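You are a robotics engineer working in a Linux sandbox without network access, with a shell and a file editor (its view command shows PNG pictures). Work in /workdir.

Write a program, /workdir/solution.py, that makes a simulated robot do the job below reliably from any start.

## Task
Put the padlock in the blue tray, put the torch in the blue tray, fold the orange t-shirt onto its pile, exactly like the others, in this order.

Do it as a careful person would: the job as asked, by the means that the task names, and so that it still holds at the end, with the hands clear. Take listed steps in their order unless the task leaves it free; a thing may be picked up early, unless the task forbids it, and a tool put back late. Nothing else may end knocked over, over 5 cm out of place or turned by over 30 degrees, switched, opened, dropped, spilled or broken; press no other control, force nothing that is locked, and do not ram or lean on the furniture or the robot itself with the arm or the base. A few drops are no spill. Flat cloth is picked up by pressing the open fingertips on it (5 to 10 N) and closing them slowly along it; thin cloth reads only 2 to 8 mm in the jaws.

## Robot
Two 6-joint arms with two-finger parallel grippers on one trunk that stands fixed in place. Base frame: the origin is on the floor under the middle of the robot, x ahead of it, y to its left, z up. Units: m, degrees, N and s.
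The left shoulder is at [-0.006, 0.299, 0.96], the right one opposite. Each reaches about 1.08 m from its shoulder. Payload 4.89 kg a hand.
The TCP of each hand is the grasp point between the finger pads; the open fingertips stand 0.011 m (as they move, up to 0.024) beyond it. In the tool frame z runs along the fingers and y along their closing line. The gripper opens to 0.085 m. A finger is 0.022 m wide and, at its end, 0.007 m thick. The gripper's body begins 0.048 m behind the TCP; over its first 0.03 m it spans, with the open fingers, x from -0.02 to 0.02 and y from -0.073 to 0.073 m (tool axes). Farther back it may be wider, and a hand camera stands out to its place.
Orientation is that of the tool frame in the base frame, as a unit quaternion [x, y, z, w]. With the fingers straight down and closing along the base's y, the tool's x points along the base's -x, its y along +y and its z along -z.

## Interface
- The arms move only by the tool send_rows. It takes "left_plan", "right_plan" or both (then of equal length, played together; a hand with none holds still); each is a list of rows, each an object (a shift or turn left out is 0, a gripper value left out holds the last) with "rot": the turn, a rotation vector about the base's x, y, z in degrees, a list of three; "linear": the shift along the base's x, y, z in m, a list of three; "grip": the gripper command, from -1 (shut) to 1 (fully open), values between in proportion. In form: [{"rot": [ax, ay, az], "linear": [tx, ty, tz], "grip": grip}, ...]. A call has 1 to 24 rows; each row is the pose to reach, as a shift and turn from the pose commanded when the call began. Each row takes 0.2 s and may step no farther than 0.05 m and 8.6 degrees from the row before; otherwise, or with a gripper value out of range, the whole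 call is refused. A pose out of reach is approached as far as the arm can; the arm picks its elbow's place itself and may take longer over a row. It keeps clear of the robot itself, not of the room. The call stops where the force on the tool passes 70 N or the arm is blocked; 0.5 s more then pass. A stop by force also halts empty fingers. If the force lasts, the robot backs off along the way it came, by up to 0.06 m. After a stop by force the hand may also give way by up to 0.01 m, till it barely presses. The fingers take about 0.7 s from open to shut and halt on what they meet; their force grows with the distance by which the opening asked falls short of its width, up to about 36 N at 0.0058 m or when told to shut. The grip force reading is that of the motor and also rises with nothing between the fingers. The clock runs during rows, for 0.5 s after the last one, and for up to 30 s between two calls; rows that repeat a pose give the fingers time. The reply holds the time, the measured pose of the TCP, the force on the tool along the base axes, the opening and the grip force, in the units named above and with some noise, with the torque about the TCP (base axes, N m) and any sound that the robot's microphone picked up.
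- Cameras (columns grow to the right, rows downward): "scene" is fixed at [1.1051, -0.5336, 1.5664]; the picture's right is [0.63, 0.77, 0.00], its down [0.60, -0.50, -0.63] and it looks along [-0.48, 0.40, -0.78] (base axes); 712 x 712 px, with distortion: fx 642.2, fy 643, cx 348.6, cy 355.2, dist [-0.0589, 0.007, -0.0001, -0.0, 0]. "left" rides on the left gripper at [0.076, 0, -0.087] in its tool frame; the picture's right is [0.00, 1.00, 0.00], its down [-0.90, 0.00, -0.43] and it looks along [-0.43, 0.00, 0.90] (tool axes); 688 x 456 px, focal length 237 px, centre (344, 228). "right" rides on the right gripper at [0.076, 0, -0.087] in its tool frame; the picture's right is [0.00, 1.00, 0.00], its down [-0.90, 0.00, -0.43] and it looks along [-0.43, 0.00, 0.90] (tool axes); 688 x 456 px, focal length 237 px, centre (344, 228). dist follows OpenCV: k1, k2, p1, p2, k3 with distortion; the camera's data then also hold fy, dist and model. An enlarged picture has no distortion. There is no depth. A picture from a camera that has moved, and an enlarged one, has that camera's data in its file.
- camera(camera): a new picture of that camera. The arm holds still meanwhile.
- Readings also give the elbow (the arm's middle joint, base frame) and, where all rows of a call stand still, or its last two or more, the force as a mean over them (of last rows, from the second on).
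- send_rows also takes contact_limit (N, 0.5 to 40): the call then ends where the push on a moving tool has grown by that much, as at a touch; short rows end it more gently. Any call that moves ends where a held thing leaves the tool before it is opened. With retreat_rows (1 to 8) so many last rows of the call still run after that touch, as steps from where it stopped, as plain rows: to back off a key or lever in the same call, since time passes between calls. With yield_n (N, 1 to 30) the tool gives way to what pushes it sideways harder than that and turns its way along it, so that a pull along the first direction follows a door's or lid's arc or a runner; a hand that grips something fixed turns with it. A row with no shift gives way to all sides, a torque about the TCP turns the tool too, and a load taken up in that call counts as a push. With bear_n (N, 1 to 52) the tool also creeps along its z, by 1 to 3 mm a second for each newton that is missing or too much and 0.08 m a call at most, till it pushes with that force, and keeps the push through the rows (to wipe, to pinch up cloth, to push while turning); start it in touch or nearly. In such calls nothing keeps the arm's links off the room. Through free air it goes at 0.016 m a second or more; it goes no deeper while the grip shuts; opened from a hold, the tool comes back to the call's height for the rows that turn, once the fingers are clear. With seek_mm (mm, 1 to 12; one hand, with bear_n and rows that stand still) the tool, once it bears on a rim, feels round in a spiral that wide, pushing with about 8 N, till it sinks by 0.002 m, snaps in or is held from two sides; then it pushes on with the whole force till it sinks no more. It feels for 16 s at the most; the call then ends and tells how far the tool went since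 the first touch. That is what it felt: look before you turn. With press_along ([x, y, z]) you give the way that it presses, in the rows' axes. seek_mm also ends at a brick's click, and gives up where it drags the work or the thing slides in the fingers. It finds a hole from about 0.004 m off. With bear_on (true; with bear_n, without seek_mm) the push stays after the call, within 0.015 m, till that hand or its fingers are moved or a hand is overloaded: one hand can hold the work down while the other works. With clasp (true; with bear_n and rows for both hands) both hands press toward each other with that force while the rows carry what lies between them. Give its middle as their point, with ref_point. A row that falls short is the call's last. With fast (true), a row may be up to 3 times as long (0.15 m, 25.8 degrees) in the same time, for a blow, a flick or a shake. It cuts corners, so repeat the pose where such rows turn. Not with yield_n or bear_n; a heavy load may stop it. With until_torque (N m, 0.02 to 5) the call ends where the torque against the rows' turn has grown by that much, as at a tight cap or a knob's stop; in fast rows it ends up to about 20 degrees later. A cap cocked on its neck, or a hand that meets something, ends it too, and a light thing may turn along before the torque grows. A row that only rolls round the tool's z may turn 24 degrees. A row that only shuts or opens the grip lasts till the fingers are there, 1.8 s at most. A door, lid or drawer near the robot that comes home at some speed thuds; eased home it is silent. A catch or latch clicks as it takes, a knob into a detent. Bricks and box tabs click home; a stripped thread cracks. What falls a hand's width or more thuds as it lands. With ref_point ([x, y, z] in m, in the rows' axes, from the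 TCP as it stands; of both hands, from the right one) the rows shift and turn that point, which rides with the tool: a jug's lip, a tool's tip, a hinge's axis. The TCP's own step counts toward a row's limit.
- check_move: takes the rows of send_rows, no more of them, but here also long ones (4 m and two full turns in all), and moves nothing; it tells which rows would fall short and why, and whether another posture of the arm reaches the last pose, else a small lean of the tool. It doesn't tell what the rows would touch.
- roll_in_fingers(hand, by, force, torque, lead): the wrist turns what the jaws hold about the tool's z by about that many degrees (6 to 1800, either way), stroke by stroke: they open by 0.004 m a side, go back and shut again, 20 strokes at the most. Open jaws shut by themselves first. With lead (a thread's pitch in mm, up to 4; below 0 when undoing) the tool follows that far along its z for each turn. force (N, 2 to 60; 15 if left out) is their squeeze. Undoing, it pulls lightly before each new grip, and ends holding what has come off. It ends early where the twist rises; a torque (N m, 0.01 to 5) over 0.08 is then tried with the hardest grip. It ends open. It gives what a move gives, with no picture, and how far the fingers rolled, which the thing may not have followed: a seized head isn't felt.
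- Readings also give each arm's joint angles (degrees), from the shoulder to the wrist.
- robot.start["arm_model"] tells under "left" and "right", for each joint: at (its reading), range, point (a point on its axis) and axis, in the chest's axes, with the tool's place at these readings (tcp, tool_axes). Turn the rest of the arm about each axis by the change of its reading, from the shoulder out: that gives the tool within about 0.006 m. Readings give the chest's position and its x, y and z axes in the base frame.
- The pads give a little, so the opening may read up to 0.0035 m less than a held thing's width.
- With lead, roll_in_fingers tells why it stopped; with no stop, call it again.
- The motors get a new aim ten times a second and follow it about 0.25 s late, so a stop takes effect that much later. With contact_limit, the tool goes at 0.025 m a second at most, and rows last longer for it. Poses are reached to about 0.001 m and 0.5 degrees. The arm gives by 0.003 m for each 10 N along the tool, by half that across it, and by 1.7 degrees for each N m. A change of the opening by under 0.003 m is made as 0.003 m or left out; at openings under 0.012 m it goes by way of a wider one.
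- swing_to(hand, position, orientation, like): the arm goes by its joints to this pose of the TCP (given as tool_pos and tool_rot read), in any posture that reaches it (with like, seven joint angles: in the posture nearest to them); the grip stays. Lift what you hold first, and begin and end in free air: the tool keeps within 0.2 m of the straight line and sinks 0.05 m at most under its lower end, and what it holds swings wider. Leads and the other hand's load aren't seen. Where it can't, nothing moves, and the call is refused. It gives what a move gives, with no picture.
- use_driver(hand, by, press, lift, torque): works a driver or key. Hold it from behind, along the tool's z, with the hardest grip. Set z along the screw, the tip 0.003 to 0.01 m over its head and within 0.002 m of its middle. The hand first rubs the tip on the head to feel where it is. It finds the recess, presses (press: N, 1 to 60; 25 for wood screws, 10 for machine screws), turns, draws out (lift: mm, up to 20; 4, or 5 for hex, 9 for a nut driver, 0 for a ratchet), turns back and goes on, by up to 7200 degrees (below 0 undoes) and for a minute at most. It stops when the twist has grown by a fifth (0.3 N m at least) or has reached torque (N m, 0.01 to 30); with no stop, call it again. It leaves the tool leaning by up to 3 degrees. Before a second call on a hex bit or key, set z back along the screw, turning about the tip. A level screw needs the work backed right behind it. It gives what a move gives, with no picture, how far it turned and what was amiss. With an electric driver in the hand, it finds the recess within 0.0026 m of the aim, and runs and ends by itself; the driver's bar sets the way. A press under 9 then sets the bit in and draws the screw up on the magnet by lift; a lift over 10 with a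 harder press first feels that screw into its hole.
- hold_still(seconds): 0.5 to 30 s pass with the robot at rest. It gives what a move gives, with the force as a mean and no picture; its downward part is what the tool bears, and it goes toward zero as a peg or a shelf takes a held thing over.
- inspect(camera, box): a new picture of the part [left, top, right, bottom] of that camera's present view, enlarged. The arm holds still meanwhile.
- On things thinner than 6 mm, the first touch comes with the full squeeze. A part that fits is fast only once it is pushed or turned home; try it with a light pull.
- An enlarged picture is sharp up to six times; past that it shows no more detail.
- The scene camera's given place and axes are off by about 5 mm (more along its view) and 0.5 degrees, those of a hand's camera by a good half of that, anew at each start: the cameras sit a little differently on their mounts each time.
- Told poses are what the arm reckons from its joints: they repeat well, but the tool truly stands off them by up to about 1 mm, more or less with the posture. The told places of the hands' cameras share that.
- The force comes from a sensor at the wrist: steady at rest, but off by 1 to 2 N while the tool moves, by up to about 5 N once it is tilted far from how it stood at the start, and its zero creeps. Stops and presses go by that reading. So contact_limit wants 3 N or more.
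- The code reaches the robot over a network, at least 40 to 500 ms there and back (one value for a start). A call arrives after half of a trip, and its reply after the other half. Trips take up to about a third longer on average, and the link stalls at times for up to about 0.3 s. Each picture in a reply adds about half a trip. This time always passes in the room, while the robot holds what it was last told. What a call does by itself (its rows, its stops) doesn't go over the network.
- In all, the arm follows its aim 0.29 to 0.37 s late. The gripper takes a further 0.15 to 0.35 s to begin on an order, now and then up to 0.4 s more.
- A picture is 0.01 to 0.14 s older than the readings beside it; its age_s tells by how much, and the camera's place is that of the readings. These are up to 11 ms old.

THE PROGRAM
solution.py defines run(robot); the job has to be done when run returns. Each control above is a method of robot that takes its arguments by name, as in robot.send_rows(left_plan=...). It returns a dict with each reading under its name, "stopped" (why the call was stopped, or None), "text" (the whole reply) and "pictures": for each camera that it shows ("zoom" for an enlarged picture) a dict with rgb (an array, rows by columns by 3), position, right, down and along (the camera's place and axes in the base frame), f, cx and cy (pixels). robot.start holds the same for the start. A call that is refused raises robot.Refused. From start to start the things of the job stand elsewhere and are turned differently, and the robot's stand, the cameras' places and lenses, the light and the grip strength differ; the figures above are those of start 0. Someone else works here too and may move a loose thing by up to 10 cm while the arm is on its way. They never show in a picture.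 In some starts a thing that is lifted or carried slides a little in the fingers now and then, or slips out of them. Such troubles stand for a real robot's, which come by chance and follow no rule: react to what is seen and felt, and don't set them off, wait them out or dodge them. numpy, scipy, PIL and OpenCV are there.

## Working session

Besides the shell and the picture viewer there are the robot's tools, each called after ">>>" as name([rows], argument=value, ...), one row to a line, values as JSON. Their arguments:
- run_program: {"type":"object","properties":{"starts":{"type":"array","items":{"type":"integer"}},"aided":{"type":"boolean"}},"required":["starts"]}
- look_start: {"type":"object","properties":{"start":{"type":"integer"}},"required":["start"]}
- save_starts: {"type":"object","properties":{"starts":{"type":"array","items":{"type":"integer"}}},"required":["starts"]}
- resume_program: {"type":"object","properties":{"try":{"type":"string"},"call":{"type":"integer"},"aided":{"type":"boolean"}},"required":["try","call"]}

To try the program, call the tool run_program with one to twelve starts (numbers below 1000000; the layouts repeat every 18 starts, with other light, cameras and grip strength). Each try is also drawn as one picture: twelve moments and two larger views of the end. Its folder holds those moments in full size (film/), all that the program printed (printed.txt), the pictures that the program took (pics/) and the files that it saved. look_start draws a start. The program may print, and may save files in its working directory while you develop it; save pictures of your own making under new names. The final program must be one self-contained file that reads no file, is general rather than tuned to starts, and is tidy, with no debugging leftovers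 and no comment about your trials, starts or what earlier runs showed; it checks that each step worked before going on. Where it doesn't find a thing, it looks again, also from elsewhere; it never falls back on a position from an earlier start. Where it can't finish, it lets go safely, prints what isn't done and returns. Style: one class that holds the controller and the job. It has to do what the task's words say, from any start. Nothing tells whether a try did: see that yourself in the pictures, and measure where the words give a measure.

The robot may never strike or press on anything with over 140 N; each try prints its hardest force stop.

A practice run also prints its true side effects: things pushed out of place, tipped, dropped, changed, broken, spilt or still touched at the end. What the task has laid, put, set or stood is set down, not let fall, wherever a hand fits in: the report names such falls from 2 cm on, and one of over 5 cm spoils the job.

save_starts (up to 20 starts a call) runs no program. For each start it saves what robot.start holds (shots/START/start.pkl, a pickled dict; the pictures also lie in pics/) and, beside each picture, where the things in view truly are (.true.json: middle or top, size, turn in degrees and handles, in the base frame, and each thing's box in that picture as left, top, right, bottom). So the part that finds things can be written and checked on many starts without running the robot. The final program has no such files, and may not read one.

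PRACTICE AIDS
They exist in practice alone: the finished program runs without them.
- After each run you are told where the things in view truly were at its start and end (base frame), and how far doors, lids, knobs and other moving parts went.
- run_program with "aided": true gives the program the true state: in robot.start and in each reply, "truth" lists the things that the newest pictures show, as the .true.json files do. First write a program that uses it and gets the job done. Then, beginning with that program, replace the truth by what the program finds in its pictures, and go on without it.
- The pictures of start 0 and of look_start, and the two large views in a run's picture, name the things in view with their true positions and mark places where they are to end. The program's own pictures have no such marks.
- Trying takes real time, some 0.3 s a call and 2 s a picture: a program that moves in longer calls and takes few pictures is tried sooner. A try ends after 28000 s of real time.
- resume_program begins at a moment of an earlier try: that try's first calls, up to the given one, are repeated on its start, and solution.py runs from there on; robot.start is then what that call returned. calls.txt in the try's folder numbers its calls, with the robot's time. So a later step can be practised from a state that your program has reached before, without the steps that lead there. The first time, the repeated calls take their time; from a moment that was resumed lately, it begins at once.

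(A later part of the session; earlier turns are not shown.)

```bash
cd /workdir; sed -n 860,1230p core.py
```

```text
        behind = -0.025 * toward(pile["yaw"] + course - slant) if loaded else 0.006 * UP
        self.travel(right=[(way[0][0] + behind + 0.08 * UP, way[0][1], OPEN), (way[0][0] + behind + 0.02 * UP,), (way[0][0] + behind,)])
        if loaded:
            self.move(0.025, right=way)
        else:
            self.move(right=way[0], bear_n=10, rest=5)
            sunk = (self.position("right") - way[0][0]) * UP
            self.move(0.025, right=[(position + sunk, rotation) for position, rotation in way[1:]], bear_n=10)
        behind = -0.015 * toward(pile["yaw"] + turn + course - slant) if loaded else 0.01 * UP
        here = self.position("right") + behind
        self.travel(right=[(here,), held("right", here + 0.09 * UP, self.twist("right"))])
        return frames[-1]

    def move_pile(self, goal, loaded=False):
        """Slides the pile in stages, with a look after each, till it is near the goal."""
        for _ in range(6):
            offset, turn = goal["middle"] - self.pile["middle"], goal["yaw"] - self.pile["yaw"]
            if np.linalg.norm(offset) < (0.024 if loaded else 0.018):
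                break
            share = 0.6 if loaded and np.linalg.norm(offset) > 0.15 else 1
            stage = dict(middle=self.pile["middle"] + share * offset, yaw=self.pile["yaw"] + share * turn)
            self.look_at_pile(self.slide_pile(stage, loaded), PILE_HEIGHT + 0.008 * loaded)

    def make_room(self):
        """Slides the tray and the pile apart as far as the spread shirt needs."""
        self.look_at_pile(self.pile)
        self.homes = self.homes or dict(tray=self.tray, pile=self.pile)
        ys = corners(self.tray)[:, 1]
        shift = min(max(0.5, corners(self.homes["pile"])[:, 1].max() + 0.95) - ys.min(), self.end - 0.02 - ys.max())
        if shift > 0.03:
            self.move_tray(self.tray["middle"] + (0, shift))
        self.high = corners(self.tray)[:, 1].min()
        lack = 0.9 - self.high + corners(self.homes["pile"])[:, 1].max()
        self.move_pile(dict(self.homes["pile"], middle=self.homes["pile"]["middle"] - (0, lack + 0.02 if lack > 0.02 else 0)))
        self.low = corners(self.pile)[:, 1].max()
        self.centre = min(max(0.08 * (self.edge > 0.57), self.low + 0.44), self.high - 0.41)

    def holds_cloth(self, hand):
        return 0.0008 < self.opening(hand) < 0.02

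    def haul(self, holding, step=0.075, **ways):
        """Moves with cloth in these hands."""
        if self.move(step, **ways) or not all(map(self.holds_cloth, holding)):
            raise Setback("the shirt slipped out of the jaws")

    def pinch(self, opening=0.045, press=0.0, **grasps):
        """Presses the open fingertips on the cloth at these poses and shuts them."""
        rise = tip_length(0) - tip_length(opening)
        self.move(0.1, **{hand: [(position + 0.05 * UP, rotation, opening), (position + 0.02 * UP,), (position + 0.005 * UP,),
                                 (position - press * UP,), (), (position + (rise - press) * UP, None, 0), (), (), (), ()]
                          for hand, (position, rotation) in grasps.items()})
        if not all(map(self.holds_cloth, grasps)):
            raise Setback("a pinch missed the shirt")

    def tip_grasp(self, hand, view, tip, prefer=0.0, floor=TABLE):
        """The pose for pinching a point of the outline, just inside it."""
        inward = inward_at(view, tip)
        return pinch_pose(hand, tip + 0.022 * inward, heading(inward) + 90, 0.045, prefer, floor)

    def take_hold(self):
        """Takes the shirt by the top of its heap, or else by an edge; returns the hand and how long it will hang."""
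        self.travel(right=self.viewpoint("right", (self.edge + 0.25, (self.low + self.high) / 2 - 0.1), 0.5), left=self.park("left"))
        view = self.cloth_view(self.picture("right"), z=TABLE + 0.07)
        mask = view["shirt"]["mask"]
        middle = (view["x"][mask].mean(), view["y"][mask].mean())
        if view["shirt"]["area"] < 0.08 and gap(middle, shoulder("right")) < 1.0:
            position, rotation = pinch_pose("right", middle, 90, 0.06, floor=TABLE + 0.075)
            self.move(0.1, right=[(position + 0.09 * UP, rotation, 0.06), (position + 0.045 * UP,), (position + 0.015 * UP,),
                                  (position,), (position + 0.002 * UP, None, 0), (), (), (), ()])
            if self.holds_cloth("right"):
                return "right", 0.52
        view = self.look_down()
        outline = view["shirt"]["outline"]
        for hand in ("right", "left"):
            near = (outline[:, 0] > self.edge + 0.03) & (np.linalg.norm(outline - shoulder(hand)[:2], axis=1) < 0.98)
            if near.any():
                self.travel(**{OTHER[hand]: self.park(OTHER[hand])})
                self.pinch(**{hand: self.tip_grasp(hand, view, extreme(outline[near], (-1, -SIDE[hand])))})
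                return hand, 0.7
        raise Setback("the shirt is out of reach")

    def take_lowest(self, hand, length):
        """Lets the shirt hang from this hand, trails its lowest end on the table and takes that with the other."""
        side, other = SIDE[hand], OTHER[hand]
        x = self.edge + 0.1
        limit = 0.42 - np.sqrt(0.8 ** 2 - (x - 0.06) ** 2)
        top = np.array([x, side * max(side * self.centre - 0.15, limit), 1.56])
        z = TABLE + length - 0.24

        def fits(place):
            return self.low - 0.1 < place[1] < self.high - 0.14 and gap(place, shoulder(hand)) < span(z) - 0.02

        options = [(far, angle) for far in np.arange(0.15, 0.46, 0.02) for angle in range(0, 80, 5)
                   if fits(top + far * toward(side * angle))]
        far, angle = max(options, key=lambda option: option[0] + 0.002 * option[1], default=(0.15, 0))
        direction = toward(side * angle)
        here = self.position(hand)
        way = [here + 0.06 * UP, at(here * 0.3 + top * 0.7, 1.1), top, top,
               at(top + 0.12 * far * direction, TABLE + length + 0.04), at(top + 0.8 * far * direction, z), at(top + far * direction, z)]
        twists = np.interp(range(7), (0, 2), (self.twist(hand), heading(top - shoulder(hand))))
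        away = (np.array([0.55, top[1] - 0.48 * side, 1.15]), turned(40 * side, 10))
        self.haul([hand], 0.085, **{hand: [held(hand, place, twist) for place, twist in zip(way, twists)],
                                    other: [(None, None, OPEN), away, (), (), (), (),
                                            self.viewpoint(other, top - 0.02 * direction, 0.36, 40 * side)]}, rest=1)
        view = self.cloth_view(self.picture(other))
        self.pinch(**{other: self.tip_grasp(other, view, extreme(view["shirt"]["outline"], -direction))})

    def pair(self, x, z, width, y=None):
        """Poses for both hands side by side, as far out as both reach; they turn with the line between them."""
        y = self.centre if y is None else y
        x = min(x, 0.06 + np.sqrt(span(z) ** 2 - (abs(0.42 - width / 2) + abs(y)) ** 2))
        turn = wrap(90 - heading(self.position("left") - self.position("right")))
        return {hand: held(hand, np.array([x, y + side * width / 2, z]), np.clip(self.twist(hand) + turn, -100, 100))
                for hand, side in SIDE.items()}

    def haul_pair(self, *pairs, step=0.075, rest=0):
        self.haul(HANDS, step, rest=rest, **{hand: [pair[hand] for pair in pairs] for hand in HANDS})

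    def stretch(self, most):
        """Draws the hands apart till the cloth between them is taut, and returns its length."""
        line = self.position("left") - self.position("right")
        extra = unit(line) * (most - np.linalg.norm(line)) / 2
        self.move(**{hand: (self.position(hand) + side * extra,) for hand, side in SIDE.items()}, contact_limit=3)
        if not all(map(self.holds_cloth, HANDS)):
            raise Setback("the shirt slipped out of the jaws")
        return np.linalg.norm(self.position("left") - self.position("right"))

    def raised(self, rise):
        return {hand: held(hand, self.position(hand) + rise * UP, self.twist(hand)) for hand in HANDS}

    def tips(self, hand):
        return self.position(hand) + tip_length(0) * self.rotation(hand).apply(UP)

    def letting_go(self, hand):
        """Waypoints that open the jaws a little and draw them out of the cloth."""
        along = self.rotation(hand).apply(UP)
        back = self.position(hand) - 0.03 * along + 0.01 * UP
        return [(None, None, 0.035), (back,), (back - 0.06 * along, None, OPEN)]

    def let_go(self, **goals):
        """Lets go of the cloth, parts the hands and takes them to these poses."""
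        ways = {hand: self.letting_go(hand) if self.opening(hand) < 0.03 else [(self.position(hand),)] * 3 for hand in goals}
        if abs(self.position("left")[1] - self.position("right")[1]) < 0.25:
            for hand, way in ways.items():
                way.append((way[-1][0] + (-0.03, 0.1 * SIDE[hand], 0.02),))
        self.travel(**{hand: way + [goals[hand]] for hand, way in ways.items()}, rest=1)

    def look_down(self):
        """Lets go with both hands and maps the shirt from above."""
        self.let_go(**{hand: self.viewpoint(hand, (self.edge + 0.25, self.centre + 0.19 * side), 0.48, 90 * side)
                       for hand, side in SIDE.items()})
        pictures = {hand: self.picture(hand) for hand in HANDS}
        return dict(self.cloth_view(*pictures.values()), pictures=pictures)

    def take_next(self, hand):
        """Lays the shirt out between the hands; this one lets go, looks, and takes the neck or the hem's free corner."""
        edge, side = self.edge, SIDE[hand]
        self.haul_pair(self.raised(0.05), self.pair(edge + 0.03, 1.3, 0.62), rest=1)
        width = self.stretch(0.84) - 0.02
        far = self.pair(edge + 0.5, 0.85, width)["left"][0][0]
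        self.haul_pair(self.pair(edge - 0.02, 1.2, width), self.pair(far, 0.81 + 2 * max(0, edge + 0.48 - far), width))
        here, twist = self.position(hand), self.twist(hand)
        self.travel(**{hand: [held(hand, at(here - (0, 0.02 * side, 0), 0.8), twist), (None, None, OPEN),
                              held(hand, at(here, 1.0), twist),
                              self.viewpoint(hand, (edge + 0.19, self.centre - 0.03 * side), 0.5)]}, rest=1)
        view = self.cloth_view(self.picture(hand))
        neck, corner = find_neck(view, 135 * side, 35), find_hem_corner(view, self.tips(OTHER[hand]))
        if neck["misfit"] < 0.0046:
            found, corner = "neck", nearest_on(view["shirt"]["outline"], on_shirt(neck, 0.016, 0.092 * side))
        elif corner is not None:
            found = "hem"
        else:
            return None
        self.pinch(**{hand: self.tip_grasp(hand, view, corner, -20 * side)})
        return found

    def take_hem(self, hand):
        """From two opposite ends of the shirt to its hem's two corners; this hand is the first to let go."""
        for _ in range(5):
            found = self.take_next(hand)
            if found == "hem":
                return
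            if found is None:
                hand = OTHER[hand]
                self.take_lowest(hand, 0.76)
        raise Setback("the hem did not show")

    def take_side(self):
        """From the hem's corners: trails the shoulders onto the table and takes the left one with the right hand."""
        edge, y = self.edge, np.clip(self.centre, -0.3, 0.1)
        left, right = self.position("left"), self.position("right")
        width = np.clip(np.linalg.norm(left - right) - 0.04, 0.25, 0.4)
        opened = right + width * unit(unit(left - right) + (0, 0.5, 1.0))
        self.haul(HANDS, left=[(left + 0.04 * UP,), held("left", opened, self.twist("left"))], right=[(), ()])
        self.haul_pair(self.pair(edge + 0.15, 1.3, width, y), self.pair(edge - 0.03, 1.42, width, y), rest=1)
        width = self.stretch(0.52) - 0.01
        far = self.pair(edge + 0.55, 1.2, width, y)["left"][0][0]
        z = TABLE + 0.34 + 0.95 * (edge + 0.55 - far)
        self.haul_pair(self.pair(edge - 0.04, z + 0.04, width, y), self.pair(far, z, width, y))
        here = self.position("right")
        self.haul(["left"], left=[()], right=[(None, None, OPEN), held("right", here + (-0.15, -0.08, 0.05), self.twist("right")),
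                                             self.viewpoint("right", (edge + 0.15, y - 0.02), 0.38)], rest=1)
        view = self.cloth_view(self.picture("right"))
        self.pinch(right=self.tip_grasp("right", view, extreme(view["shirt"]["outline"], (-1, 0.8)), -40))
        lifted = held("right", self.position("right") + 0.06 * UP, self.twist("right"))
        half = {hand: held(hand, place, self.twist(hand) + 30) for hand, place in (
            ("left", np.array([edge + 0.28, y + 0.26, 1.25])), ("right", np.array([edge + 0.05, y - 0.1, 1.08])))}
        self.haul_pair(dict(left=(), right=lifted), half, self.pair(edge - 0.02, 1.36, 0.54), rest=1)
        self.lay_out(self.stretch(0.78) - 0.012, edge + 0.49)

    def lay_out(self, width, far):
        """Draws the hanging shirt over the table's edge and flat onto the table, away from the robot."""
        edge = self.edge
        far = self.pair(far, 0.79, width)["left"][0][0]
        self.haul_pair(self.pair(edge - 0.06, self.position("left")[2] - 0.04, width), self.pair(edge - 0.05, 1.12, width),
                       self.pair(edge + 0.12, 0.95, width), self.pair(far - 0.08, 0.83, width), self.pair(far, 0.79, width), rest=1)

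    def turn_over(self, view, neck):
        """Takes the flat shirt at both ends of its near side, lifts it and lays it out on its other face."""
        outline = view["shirt"]["outline"]
        hem = on_shirt(neck, lower_end(outline, neck, [-0.17])[0] - 0.018, side_of(outline, neck, -1, [-0.6])[0] + 0.022)
        top = on_shirt(neck, 0.075, -0.2)
        across = heading(hem - top) - 90
        self.pinch(left=pinch_pose("left", hem, across, 0.045, 90), right=pinch_pose("right", top, across, 0.045, -90))
        width = gap(hem, top)
        self.haul_pair(self.raised(0.06), self.pair(self.edge + 0.14, 1.1, width), self.pair(self.edge, 1.3, width))
        self.lay_out(width, self.edge + 0.48)

    def spread(self):
        """Gets the shirt to lie flat and face up, its collar to the right; returns the view and the neck's frame."""
        hand, length = self.take_hold()
        self.take_lowest(hand, length)
        self.take_lowest(OTHER[hand], 0.72)
        self.take_hem(OTHER[hand])
        self.take_side()
        for _ in range(3):
            view = self.look_down()
            neck = find_flat_shirt(view)
            if neck is None:
                break
            if find_collar(view["pictures"]["right"], neck, 0.025, TABLE + 0.005)["contrast"] > COLLAR_SHOWS:
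                return view, neck
            self.turn_over(view, neck)
        raise Setback("the shirt does not lie flat")

    def guide(self, frames, offsets, twists, leans, step=0.06, rest=0):
        """Leads both hands' fingertips along, each at its offset from these frames, at the frames' heights."""
        self.haul(HANDS, step, rest=rest, **{
            hand: [tips_at(hand, at(placed(frame, offsets[hand]), frame["z"]), frame["yaw"] + twists[hand], leans[hand])
                   for frame in frames] for hand in HANDS})

    def fold_in_half(self, view, neck):
        """Lifts the shirt across its middle and lays it down to the left, so that the collar's half is on top."""
        outline, end = view["shirt"]["outline"], min(max(0.7 * (self.edge - 0.6), self.low + 0.07), self.high - 0.41)
        limits = {hand: min(farthest(hand, end - 0.03, 1.13), farthest(hand, end + 0.36, TABLE + 0.02)) for hand in HANDS}
        far = max(HANDS, key=limits.get)
        near, sides = OTHER[far], [side_of(outline, neck, side, [-0.345])[0] - 0.022 * side for side in (-1, 1)]
        downs = lower_end(outline, neck, [-0.16, 0.16]) / 2 + self.HALF
        line = [on_shirt(neck, np.interp(across, (-0.16, 0.16), downs), across) for across in np.linspace(*sides, 60)]
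        spots = {near: line[0], far: [spot for spot in line if gap(spot, shoulder(far)) < 1.035
                                      and gap(spot, line[0]) < limits[far] - self.edge][-1]}
        width, yaw = gap(*spots.values()), heading(spots[far] - spots[near])
        if width < 0.3:
            raise Setback("the shirt's far side is out of reach")
        grasps = {hand: pinch_pose(hand, spot, yaw + 90, 0.045, yaw) for hand, spot in spots.items()}
        self.travel(**{hand: held(hand, position + (0, 0.04 * SIDE[hand], 0.12), yaw, 10) for hand, (position, _) in grasps.items()})
        self.pinch(**grasps)
        x = min(self.edge + 0.06, limits[far] - width)
        start, hanging = spots[near], np.array([x, end - 0.03])
        frames = [dict(middle=start + (hanging - start) * share, yaw=yaw * (1 - share), z=TABLE + height)
                  for share, height in ((0, 0.06), (0.4, 0.25), (1, 0.4))]
        holds = ({near: 0, far: width + 0.003}, dict.fromkeys(HANDS, 0), {near: self.LEAN, far: 0})
        self.guide(frames, *holds, rest=2)
        self.guide([dict(middle=np.array([x, end + shift]), yaw=0, z=TABLE + height)
                    for shift, height in ((-0.02, 0.365), (0.2, 0.155), (0.325, 0.045), (0.36, 0.016))], *holds, 0.05, 1)
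        return dict(middle=np.array([x - sides[0], end + NECK_DEPTH]), yaw=-90.0)

    def measure_half(self, neck):
        """The halved shirt's neck frame, and how far down from the neck its fold lies."""
        y = neck["middle"][1] + 0.14
        self.let_go(left=self.park("left"), right=self.viewpoint("right", (neck["middle"][0], y), 0.48))
        picture = self.picture("right")
        view = self.cloth_view(picture, z=TABLE + 0.008)
        outline, stations = view["shirt"]["outline"], np.linspace(-0.17, 0.11, 8)
        ends = lower_end(outline, neck, stations)
        if not np.isfinite(ends).all():
            raise Setback("the halved shirt is not where it was laid")
        neck = dict(neck, yaw=neck["yaw"] + np.degrees(np.polyfit(stations, ends, 1)[0]))
        neck = find_collar(picture, neck, 0.07, TABLE + 0.008)
        length = np.median(lower_end(outline, neck, stations))
        self.note_half(view, neck, length)
        if neck["contrast"] < COLLAR_SHOWS or abs(length - 0.35) > 0.035 or not covers(view, neck, 0.07, 0.31, 0.34):
            raise Setback("the shirt's halves do not lie evenly")
        return neck, length, outline

    def working_place(self, limit):
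        """The nearest place for the pile, all of it right of y = limit, where both hands can lay the shirt on it."""
        middles = np.stack(np.meshgrid(self.edge + np.arange(0.17, 0.42, 0.01), np.arange(-0.65, -0.1, 0.01)), -1).reshape(-1, 2)
        needs = (("left", -0.16, -0.14, 0.985), ("right", 0.13, -0.14, 1.0), ("right", 0.13, 0.27, 1.02))
        options = []
        for yaw in np.arange(-50.0, 25.0, 2.5):
            spread = corners(dict(self.pile, middle=0, yaw=yaw)).max(axis=0)
            faults = [self.edge - middles[:, 0] + spread[0], middles[:, 1] + spread[1] - limit]
            faults += [np.linalg.norm(placed(dict(middle=middles, yaw=yaw), along, across) - shoulder(hand)[:2], axis=1) - reach
                       for hand, along, across, reach in needs]
            costs = (30 * np.maximum(faults, 0).sum(axis=0) + np.linalg.norm(middles - self.pile["middle"], axis=1)
                     + 0.004 * abs(yaw - self.pile["yaw"]))
            options.append((costs.min(), yaw, middles[np.argmin(costs)]))
        _, yaw, middle = min(options)
        return dict(middle=middle, yaw=yaw)

    def take_fold_line(self, neck, length, outline):
        """Pinches both ends of the near side's fold line; returns each hand's place along the finished fold."""
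        downs = {"right": max(0.055, 2 * length - SHIRT_LENGTH + 0.03), "left": lower_end(outline, neck, [-self.LINE])[0] - 0.018}
        self.pinch(**{hand: pinch_pose(hand, on_shirt(neck, down, -self.LINE), neck["yaw"] + 90, 0.045, neck["yaw"], TABLE + 0.001)
                      for hand, down in downs.items()})
        return {hand: length / 2 - down + 0.003 - 0.002 * SIDE[hand] for hand, down in downs.items()}

    def lay_on_pile(self, start, offsets):
        """Lifts the shirt by its fold line and lays it on the pile to and fro, so that both sides end underneath."""
        pile, top, half = self.pile, TABLE + PILE_HEIGHT, PILE_WIDTH / 2
        holds = (offsets, dict.fromkeys(HANDS, 0), {"left": 28, "right": 0})
        above = placed(pile, 0, -0.06)
        self.guide([dict(middle=start["middle"] + (above - start["middle"]) * way, z=top + height,
                         yaw=start["yaw"] + (pile["yaw"] - start["yaw"]) * turn)
                    for way, turn, height in ((0, 0, 0.03), (0.05, 0.03, 0.25), (0.2, 0.2, 0.45), (0.45, 0.45, 0.53),
                                              (0.75, 0.72, 0.53), (1, 1, 0.53))], *holds, rest=3)
        self.note_hang()
        self.guide([dict(middle=placed(pile, 0, across), yaw=pile["yaw"], z=top + height)
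                    for across, height in self.ZLAY], *holds, 0.04, 1)

    HALF, LEAN, LINE = 0.01, 36, 0.152
    ZLAY = ((0.12, 0.33), (0.27, 0.22), (0.21, 0.25), (0.15, 0.265), (0.11, 0.25), (-0.115, 0.035), (-0.14, 0.02))

    def note_half(self, *a): pass

    def note_hang(self): pass

    def fold_onto_pile(self):
        neck, length, outline = self.measure_half(self.fold_in_half(*self.spread()))
        self.look_at_pile(self.pile)
        self.move_pile(self.working_place(outline[:, 1].min() - 0.04))
        offsets = self.take_fold_line(neck, length, outline)
        self.lay_on_pile(dict(neck, middle=on_shirt(neck, length / 2, -self.LINE)), offsets)
        self.let_go(left=self.park("left"), right=self.viewpoint("right", self.pile["middle"], 0.46))
        self.look_at_pile(self.pile, PILE_HEIGHT + 0.008)

    def put_down(self):
        """Lays down on the clear part of the table whatever cloth the hands still hold."""
        holding = [hand for hand in HANDS if self.holds_cloth(hand)]
        for hand in HANDS:
            if hand not in holding[-1:]:
                self.let_go(**{hand: self.park(hand)})
        for hand in holding[-1:]:
            y, twist = min(0.12, self.high - 0.22), self.twist(hand)
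            self.move(0.075, **{hand: [held(hand, place, twist) for place in (
                self.position(hand) + 0.06 * UP, np.array([self.edge + 0.12, y, 1.48]), np.array([self.edge + 0.3, y, 0.82]))]})
            self.let_go(**{hand: self.park(hand)})

    def put_back(self, loaded):
        """Returns the pile and the tray to where they stood."""
        self.travel(left=self.park("left"))
        self.move_pile(self.homes["pile"], loaded)
        self.travel(right=self.park("right"))
        self.move_tray(self.homes["tray"]["middle"])
```

```bash
cd /workdir; cat st.py; cat t4.py; cat ev.py; cat dry.py; ls runs | sed 's/_start.*//' | sort | uniq -c
```

```text
"""st.py run name pattern cols starts... : plan views of the pictures whose log line matches pattern"""
import os,re
from fin import *
def stages(run,s,pat):
    L=open(f'/workdir/runs/{run}_start{s}/log.txt').read(); c,e=map(float,re.search(r'yc (\S+) edge (\S+)',L).groups())
    P=re.findall(r'pic (\S+) (\S*)',L); out=[]; i=0
    while i<len(P):
        n,w=P[i]; fs=[n]
        if i+1<len(P) and P[i+1][1]==w and int(P[i+1][0][:3])==int(n[:3])+1: fs.append(P[i+1][0]); i+=1
        i+=1
        if re.search(pat,w) and 'scene' not in n: out.append((n,w,[f'/workdir/runs/{run}_start{s}/pics/'+f for f in fs]))
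    return c,e,out
if __name__=='__main__':
    run,name,pat,cols=sys.argv[1:5]; ims=[]; cell=float(os.environ.get('CELL',.003))
    for s in sys.argv[5:]:
        c,e,st=stages(run,s,pat)
        for n,w,fs in st:
            cc=c
            ims.append(tag(plan(fs,(e-.05,cc-.47),(e+.67,cc+.47),cell),f"{s} {n[:3]} {w.split('<')[0].replace('take_','')}"))
    sheet(ims,int(cols),name)
from fin import *
from st import stages
def job(run,s):
    x=Job.__new__(Job); L=open(f'/workdir/runs/{run}_start{s}/log.txt').read()
    m=re.search(r'yc (\S+) edge (\S+) (\S+) (\S+)',L); x.centre,x.edge,x.low,x.high=map(float,m.groups())
    x.pile=find_pile(lp(f'/workdir/runs/{run}_start{s}/pics/003_right.png'),(0.4,-1.25),(1.25,0.2),0.005)
    return x,L
import re
if __name__=='__main__':
  for s in (1,2,3,4,5,8,9,10,12,13,14,16):
    x,L=job('008',s)
    for n,w,fs in stages('008',s,'take_hem')[2][:1]:
        v=x.cloth_view(lp(fs[0])); k=find_neck(v,135,35); print(s,'neck %.4f'%k['misfit'],k['yaw'],(on_shirt(k,.016,.092)-k['middle']).round(2),end=' | ')
    for n,w,fs in stages('008',s,'look_down')[2][:2]:
        v=x.cloth_view(*map(lp,fs)); k=find_flat_shirt(v); print(n[:3],k and (round(k['yaw']),lower_end(v['shirt']['outline'],k,[-.16,.16]).round(3),[side_of(v['shirt']['outline'],k,sd,[-.345]).round(3) for sd in(-1,1)],round(find_collar(lp(fs[1]),k,.025,.745)['contrast'],4)),end=' ')
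    print()
"""ev.py run starts...: compact event list"""
import sys,re
for s in sys.argv[2:]:
    L=open(f'/workdir/runs/{sys.argv[1]}_start{s}/log.txt').read().split('\n'); out=[]; last=''; t=0
    for l in L:
        m=re.match(r'\[ *(\d+)\] t=(\S+) (\S+)',l)
        if m:
            t=float(m.group(2)); w=[a for a in m.group(3).split('<') if a not in('haul','haul_pair','pinch','guide','let_go','stretch','lay_out','look_closely','carry','pick_up','set_down','slide_pile','slide_tray','look_at_pile')]
            w=w[0] if w else m.group(3).split('<')[-1]
            if w!=last: out.append(f'{w}@{t:.0f}'.replace('take_','').replace('put_in_tray','tray')); last=w
        elif l.startswith('   pic'):
            if 'take_next' in l and last=='take_next': out.append('p'+l.split()[1][:3])
        elif '!!' in l and 'as much as was asked' not in l: out.append('!!'+re.sub(r'approached as far as the arm can|the commanded pose.*','',l[9:])[:110])
        elif l.startswith('SETBACK'): out.append('**'+l[8:]+'**')
    print(s,' '.join(out),'\n')
import sys; sys.path.insert(0,'/workdir')
import os,time; os.chdir('/tmp')
from fake import *
import core, solution, dev, traceback
HALF=[(0,.025),(.042,.019),(.076,0),(.089,.016),(.208,.058),(.358,.168),(.285,.303),(.235,.283),(.235,.675)]
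SH=np.array(HALF+[(-u,v) for u,v in HALF[:0:-1]])
def render(x,poly,lim=None):
    low=np.array((x.edge-.1,x.low-.3)); X,Y=np.meshgrid(np.arange(low[0],x.edge+.7,.0025),np.arange(low[1],x.high+.2,.0025),indexing='ij')
    m=cv2.fillPoly(np.zeros(X.shape,np.uint8),[np.rint((np.array(poly)-low)/.0025)[:,::-1].astype(np.int32)],1)>0
    v=dict(low=low,cell=.0025,x=X,y=Y,seen=X>x.edge); m&=v['seen']
    if lim: m&=lim(X,Y)
    v['known']=shrunk(v['seen'],4); v['shirt']=pieces(v,m,.004)[0]; return v
G={}
def collar(p,g,r,z):
    G['n']+=1; return dict(g,contrast=.005 if G['n']==1 and 'T' in MODE else .03)
core.find_collar=collar
class Y(solution.X):
    def picture(s,c): return None
    def say(s,*a):
        if VERB and a and not str(a[0]).startswith(('[',' ')): print(*a)
    def look_closely(s,h,f,r,z): s.travel(**{h:s.viewpoint(h,r['middle'],z)}); return r
    def look_at_pile(s,g,h=0): s.travel(right=s.viewpoint('right',g['middle'],.46),rest=1); s.pile=dict(s.pile,**g)
    def working_place(s,l):
        s.wp=super().working_place(l); return s.wp
    def lay_on_pile(s,*a): s.at=s.pile; super().lay_on_pile(*a)
    def fold_in_half(s,*a): s.g=super().fold_in_half(*a); s.w=gap(s.tips('left'),s.tips('right')); return s.g
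    def cloth_view(s,*a,**k):
        st=[f.name for f in traceback.extract_stack()]; e,c=s.edge,s.centre
        if 'take_hold' in st: m=np.array([e+.3,s.low+.3]); return render(s,m+[(.1,.1),(.1,-.1),(-.1,-.1),(-.1,.1)])
        if 'take_lowest' in st:
            h=[h for h in HANDS if s.opening(h)<.02][0]; p=s.position(h)[:2]; t=np.array([e+.08,p[1]-.38*SIDE[h]]); return render(s,[t,p+(.05,0),p-(.05,0)])
        if 'take_hem' in st: r=s.tips('right')[:2]; return render(s,[r,r+.43*toward(145)[:2],r+(0,.72)])
        if 'take_side' in st: y=s.position('left')[1]; return render(s,[(e+.07,y+.02),(e+.07,y-.4),(e+.4,y-.4),(e+.4,y)])
        ts=lambda ax,y:np.column_stack([ax+SH[:,0],y+SH[:,1]])
        if 'measure_half' in st: ax,y=s.g['middle']; return render(s,ts(ax,y-.025),lambda X,Y:Y<y+.325)
        return render(s,ts(s.last-.215,c-.35),lambda X,Y:X<s.last+.02)
    def look_down(s,*a):
        s.last,s.lasty=((s.tips('left')+s.tips('right'))/2)[:2]; return super().look_down(*a)
    def stretch(s,m): return super().stretch({.84:.76,.52:.44,.78:.63}[m])
VERB=len(sys.argv)>2; MODE=sys.argv[1]
for no in (sorted(LAY) if not VERB else [int(sys.argv[2])]):
    G['n']=0
    f=Fake(); x=Y(f); x.no=no; setup(x,no); t=f.t; t0=time.process_time(); x.wp=x.at=x.g=x.pile; x.w=0
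    try: x.make_room(); x.fold_onto_pile(); x.put_back(True)
    except Setback as e: print('SB',e,[q.name for q in traceback.extract_tb(e.__traceback__)][1:])
    W={}
    for w in f.warn:
        k=(w[0],w[1])
        if k not in W or (w[1]=='clear' and w[2]<W[k][0]): W[k]=w[2:]
    r=lambda q:(*q['middle'].round(2).tolist(),round(q['yaw']))
    print(no,'e%.2f c%.2f'%(x.edge,x.centre),'t',round(f.t-t),'w%.2f ax%.2f'%(x.w,x.g['middle'][0]-x.edge),r(x.wp),r(x.at),str(W).replace('np.float64',''))
      1 002
      1 003
      4 004
     12 005
     12 006
     12 007
     12 008
      1 009
      4 010
      4 011
     12 012
```

```bash
cd /workdir; ls runs | grep ^012; python3 ev.py 012 $(ls runs | grep ^012 | sed 's/.*start//') | cut -c1-900
```

```text
012_start180
012_start181
012_start183
012_start184
012_start185
012_start188
012_start189
012_start191
012_start192
012_start194
012_start195
012_start197
180 survey@2 tray@4 **the torch did not come between the jaws** search@33 tray@35 make_room@56 move_tray@57 hold@72 lowest@81 next@99 p094 **a place is out of reach** put_down@111 make_room@122 hold@124 look_down@133 hold@135 lowest@147 next@166 p128 **a place is out of reach** put_down@181 make_room@192 hold@194 lowest@204 next@224 p154 lowest@240 next@249 p165 p172 

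181 survey@2 tray@5 make_room@47 move_tray@48 move_pile@65 hold@75 lowest@84 next@107 p088 side@125 lay_out@154 look_down@159 **the shirt does not lie flat** put_down@162 make_room@166 hold@169 look_down@171 hold@174 lowest@184 next@205 p136 p143 lowest@240 next@248 p154 side@265 

183 survey@2 tray@6 !!'stopped in row 2 (left hand): the held thing left the tool;  **the padlock slipped out of the jaws** search@21 tray@24 make_room@68 move_tray@69 move_pile@86 hold@97 lowest@106 next@129 p106 p114 side@166 lay_out@194 look_down@197 fold_in_half@200 measure_half@215 fold_onto_pile@218 move_pile@220 fold_line@234 **a pinch missed the shirt** put_down@237 make_room@248 move_pile@250 hold@261 lowest@272 next@292 p181 side@310 

184 survey@2 tray@4 make_room@41 move_tray@42 move_pile@56 hold@65 lowest@74 next@95 p087 side@113 lay_out@141 look_down@145 **the shirt's far side is out of reach** put_down@148 make_room@153 hold@156 look_down@159 hold@161 lowest@171 next@191 p136 p144 lowest@228 next@237 p155 side@253 

185 survey@2 tray@6 make_room@50 move_tray@52 move_pile@68 hold@77 lowest@87 next@109 p088 side@127 lay_out@156 look_down@160 turn_over@165 lay_out@172 look_down@175 fold_in_half@178 measure_half@192 fold_onto_pile@195 move_pile@197 !!'stopped in row 2 (right hand): the held thing left the tool;  fold_line@210 lay_on_pile@216 !!'left hand out of reach, : row 22 (row 22: the arm would meet the other arm; short by 0.013 m and 3.0 degrees) fold_onto_pile@230 cloth@233 put_back@234 move_pile@236 put_back@261 move_tray@263 cloth@280 

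188 survey@2 tray@4 **the padlock did not come between the jaws** search@17 tray@20 make_room@61 move_tray@62 move_pile@77 hold@86 lowest@95 next@117 p103 p111 lowest@152 next@163 p123 p130 lowest@197 next@206 p141 **the hem did not show** put_down@224 make_room@236 hold@239 lowest@249 

189 survey@2 tray@4 make_room@47 move_tray@48 move_pile@63 hold@72 lowest@82 next@102 p088 !!'stopped in row 10 (right hand): the held thing left the tool;  **the shirt slipped out of the jaws** put_down@124 make_room@133 hold@135 lowest@145 next@167 p119 side@183 lay_out@209 look_down@213 turn_over@216 lay_out@223 look_down@226 **the shirt does not lie flat** put_down@229 make_room@234 hold@236 look_down@238 hold@240 lowest@252 next@271 p172 

191 survey@3 tray@6 make_room@57 move_tray@59 move_pile@77 hold@89 lowest@100 next@124 p089 p097 side@163 lay_out@196 look_down@199 fold_in_half@202 measure_half@218 fold_onto_pile@221 move_pile@224 fold_line@240 lay_on_pile@246 fold_onto_pile@262 cloth@266 put_back@268 move_pile@270 put_back@289 move_tray@292 cloth@311 

192 survey@3 tray@6 **the padlock did not come between the jaws** search@19 tray@22 make_room@61 move_tray@62 hold@77 lowest@85 next@108 p096 p104 side@143 **a place is out of reach** put_down@163 make_room@175 hold@177 look_down@183 hold@185 lowest@195 next@214 p145 side@231 lay_out@258 look_down@262 **the shirt does not lie flat** put_down@265 make_room@269 hold@272 look_down@276 hold@278 lowest@289 

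194 survey@3 tray@6 **the torch did not come between the jaws** search@43 tray@46 make_room@66 move_tray@68 move_pile@84 hold@95 lowest@106 next@126 p104 side@145 **a place is out of reach** put_down@164 make_room@174 hold@176 look_down@184 hold@187 lowest@197 next@219 p146 side@237 **a place is out of reach** put_down@254 make_room@264 hold@266 lowest@276 next@297 p179 lowest@314 

195 survey@3 tray@6 make_room@51 move_tray@52 hold@68 lowest@78 next@98 p079 side@113 **a place is out of reach** put_down@132 make_room@143 hold@145 lowest@155 next@175 p116 p124 side@210 **a place is out of reach** put_down@226 make_room@237 hold@239 lowest@248 next@270 

197 survey@3 tray@6 !!'stopped in row 2 (left hand): the held thing left the tool;  **the torch slipped out of the jaws** search@46 tray@49 make_room@72 move_tray@73 move_pile@89 hold@99 lowest@108 next@129 p106 lowest@144 next@154 p117 !!'stopped in row 1 (left hand): the held thing left the tool;  **the shirt slipped out of the jaws** put_down@175 make_room@185 hold@187 look_down@195 hold@197 lowest@208 next@228 p153 !!'left hand out of reach, : row 5 (row 5: the arm would meet the other arm; short by 0.082 m and 8.0 degrees)'] **a pinch missed the shirt** put_down@247 make_room@259 hold@261 lowest@271 next@291 p179 
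```

```bash
cd /workdir; CELL=.0035 python3 st.py 012 nx 'take_next' 6 180 181 183 184 185 188 189 191 192 194 195 197; python3 -c "
from PIL import Image; print(Image.open('/workdir/view/nx.png').size)"; cat fin.py
```

```text
(1632, 1463)
"""plan-view montage of the last pictures: fin.py run name starts..."""
import sys,glob; from t1 import *
from PIL import Image
def plan(files,low=(.3,-.75),high=(1.25,.75),cell=.003):
    acc=None
    for f in files:
        p=lp(f); v=plan_view(p,low,high,cell)
        d=np.hypot(v['x']-p['position'][0],v['y']-p['position'][1]); d[~v['seen']]=9
        if acc is None: acc,best=v['rgb'].copy(),d
        else: m=d<best; acc[m]=v['rgb'][m]; best=np.minimum(best,d)
    acc[best>8]=0
    return acc[::-1,::-1].copy()
def sheet(ims,cols,name):
    H=max(i.shape[0] for i in ims); W=max(i.shape[1] for i in ims)
    ims=[np.pad(i,((0,H-i.shape[0]+3),(0,W-i.shape[1]+3),(0,0))) for i in ims]; ims+=[0*ims[0]]*(-len(ims)%cols)
    Image.fromarray(np.vstack([np.hstack(ims[i:i+cols]) for i in range(0,len(ims),cols)])).save(f'/workdir/view/{name}.png')
def tag(im,t): cv2.putText(im,t,(4,16),0,.55,(0,0,0),3); cv2.putText(im,t,(4,16),0,.55,(255,255,0),1); return im
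if __name__=='__main__':
    ims=[]
    for s in sys.argv[3:]:
        fs=[f for f in sorted(glob.glob(f'runs/{sys.argv[1]}_start{s}/pics/*.png')) if 'scene' not in f][-2:]
        c=np.mean([lp(f)['position'][1] for f in fs])
        ims.append(tag(plan(fs,(.35,c-.55),(1.15,c+.55),.0022),s))
    sheet(ims,3,sys.argv[2])
```

View /workdir/view/nx.png

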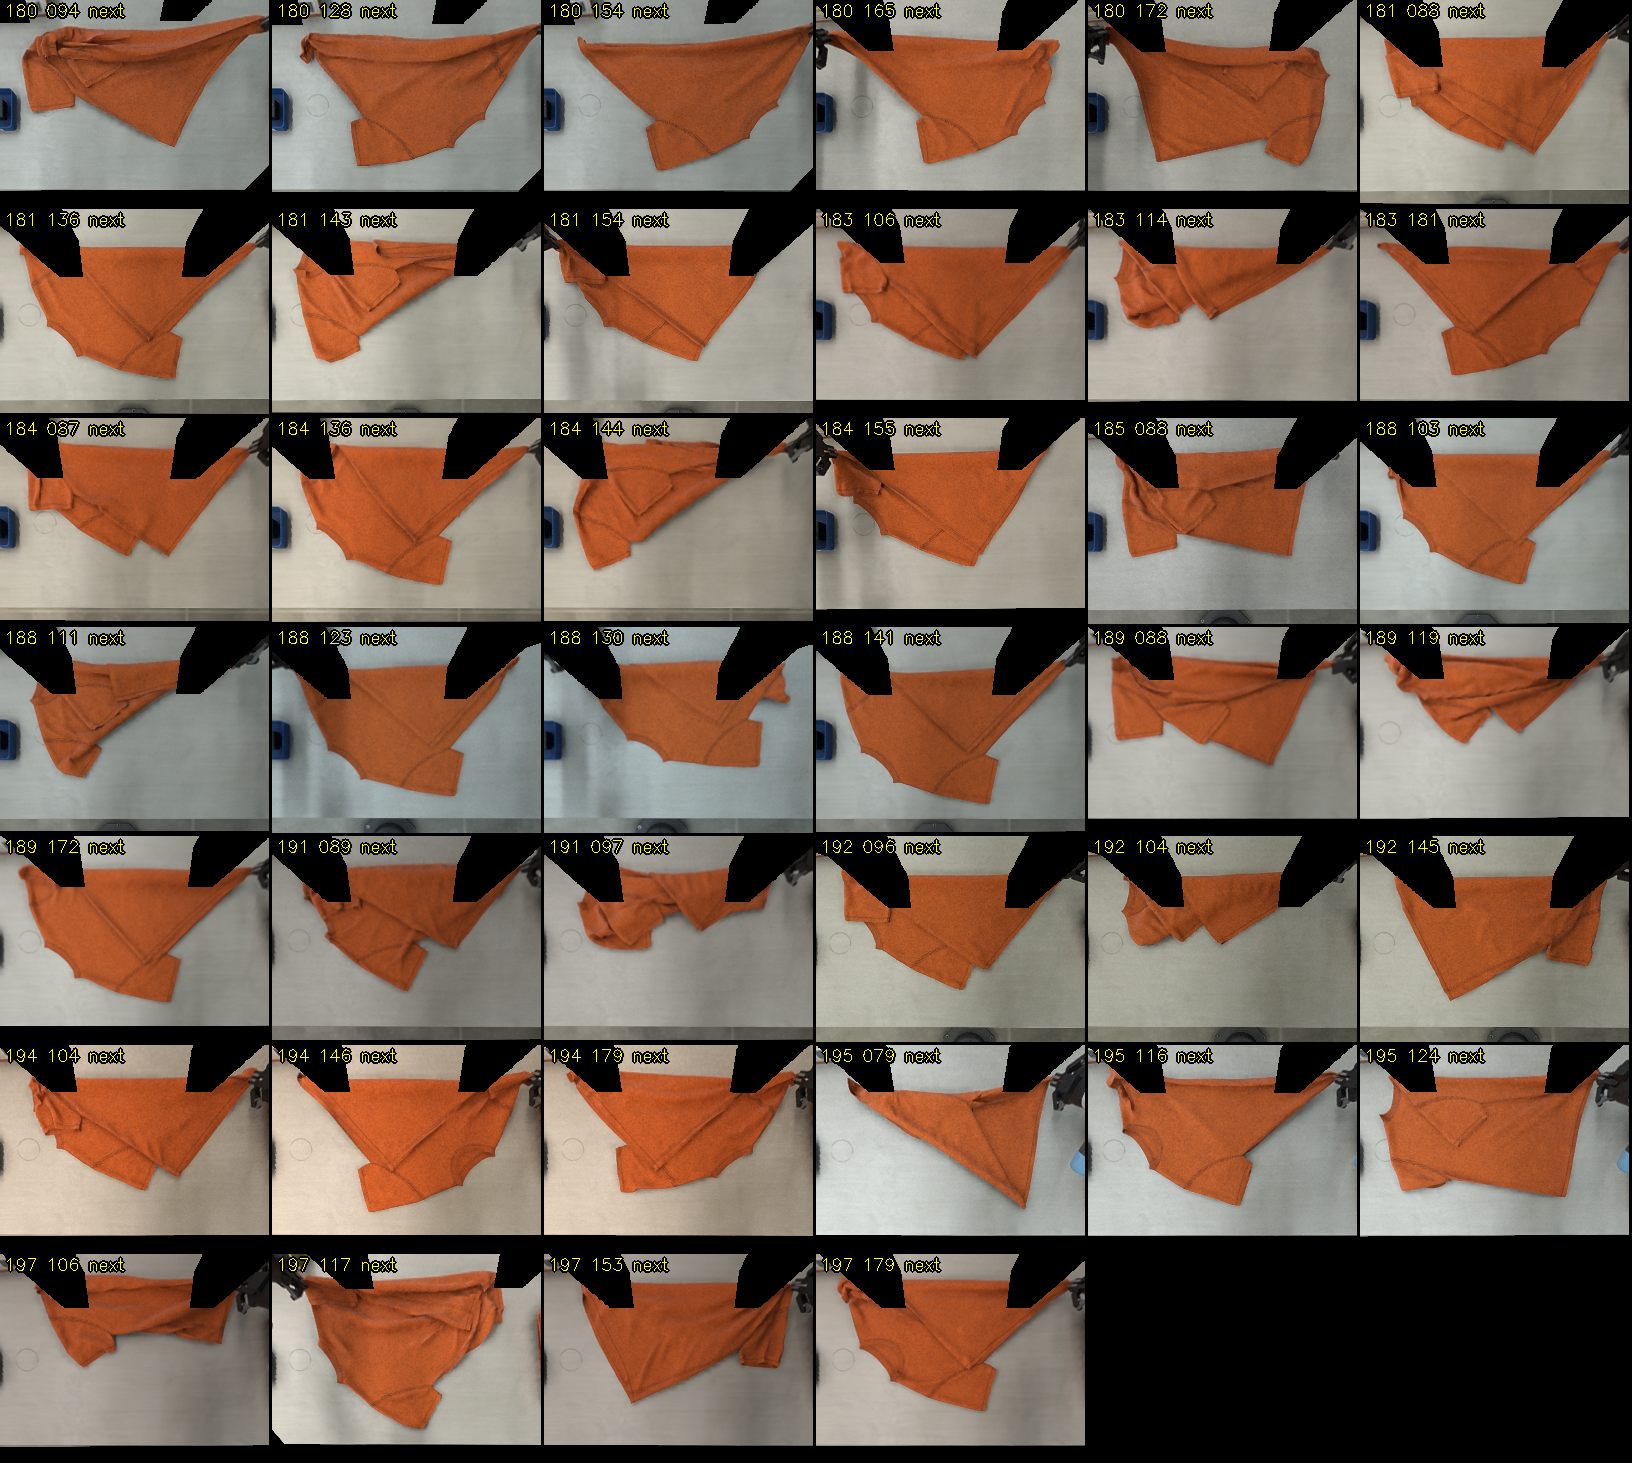

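```bash
cd /workdir; CELL=.0035 python3 st.py 012 sd 'take_side|look_down<spread' 6 181 183 184 185 189 191 192 194 195; CELL=.0035 python3 st.py 012 lw 'take_lowest|take_hold' 6 181 183 184 185 188 191
```

```text
(no output)
```

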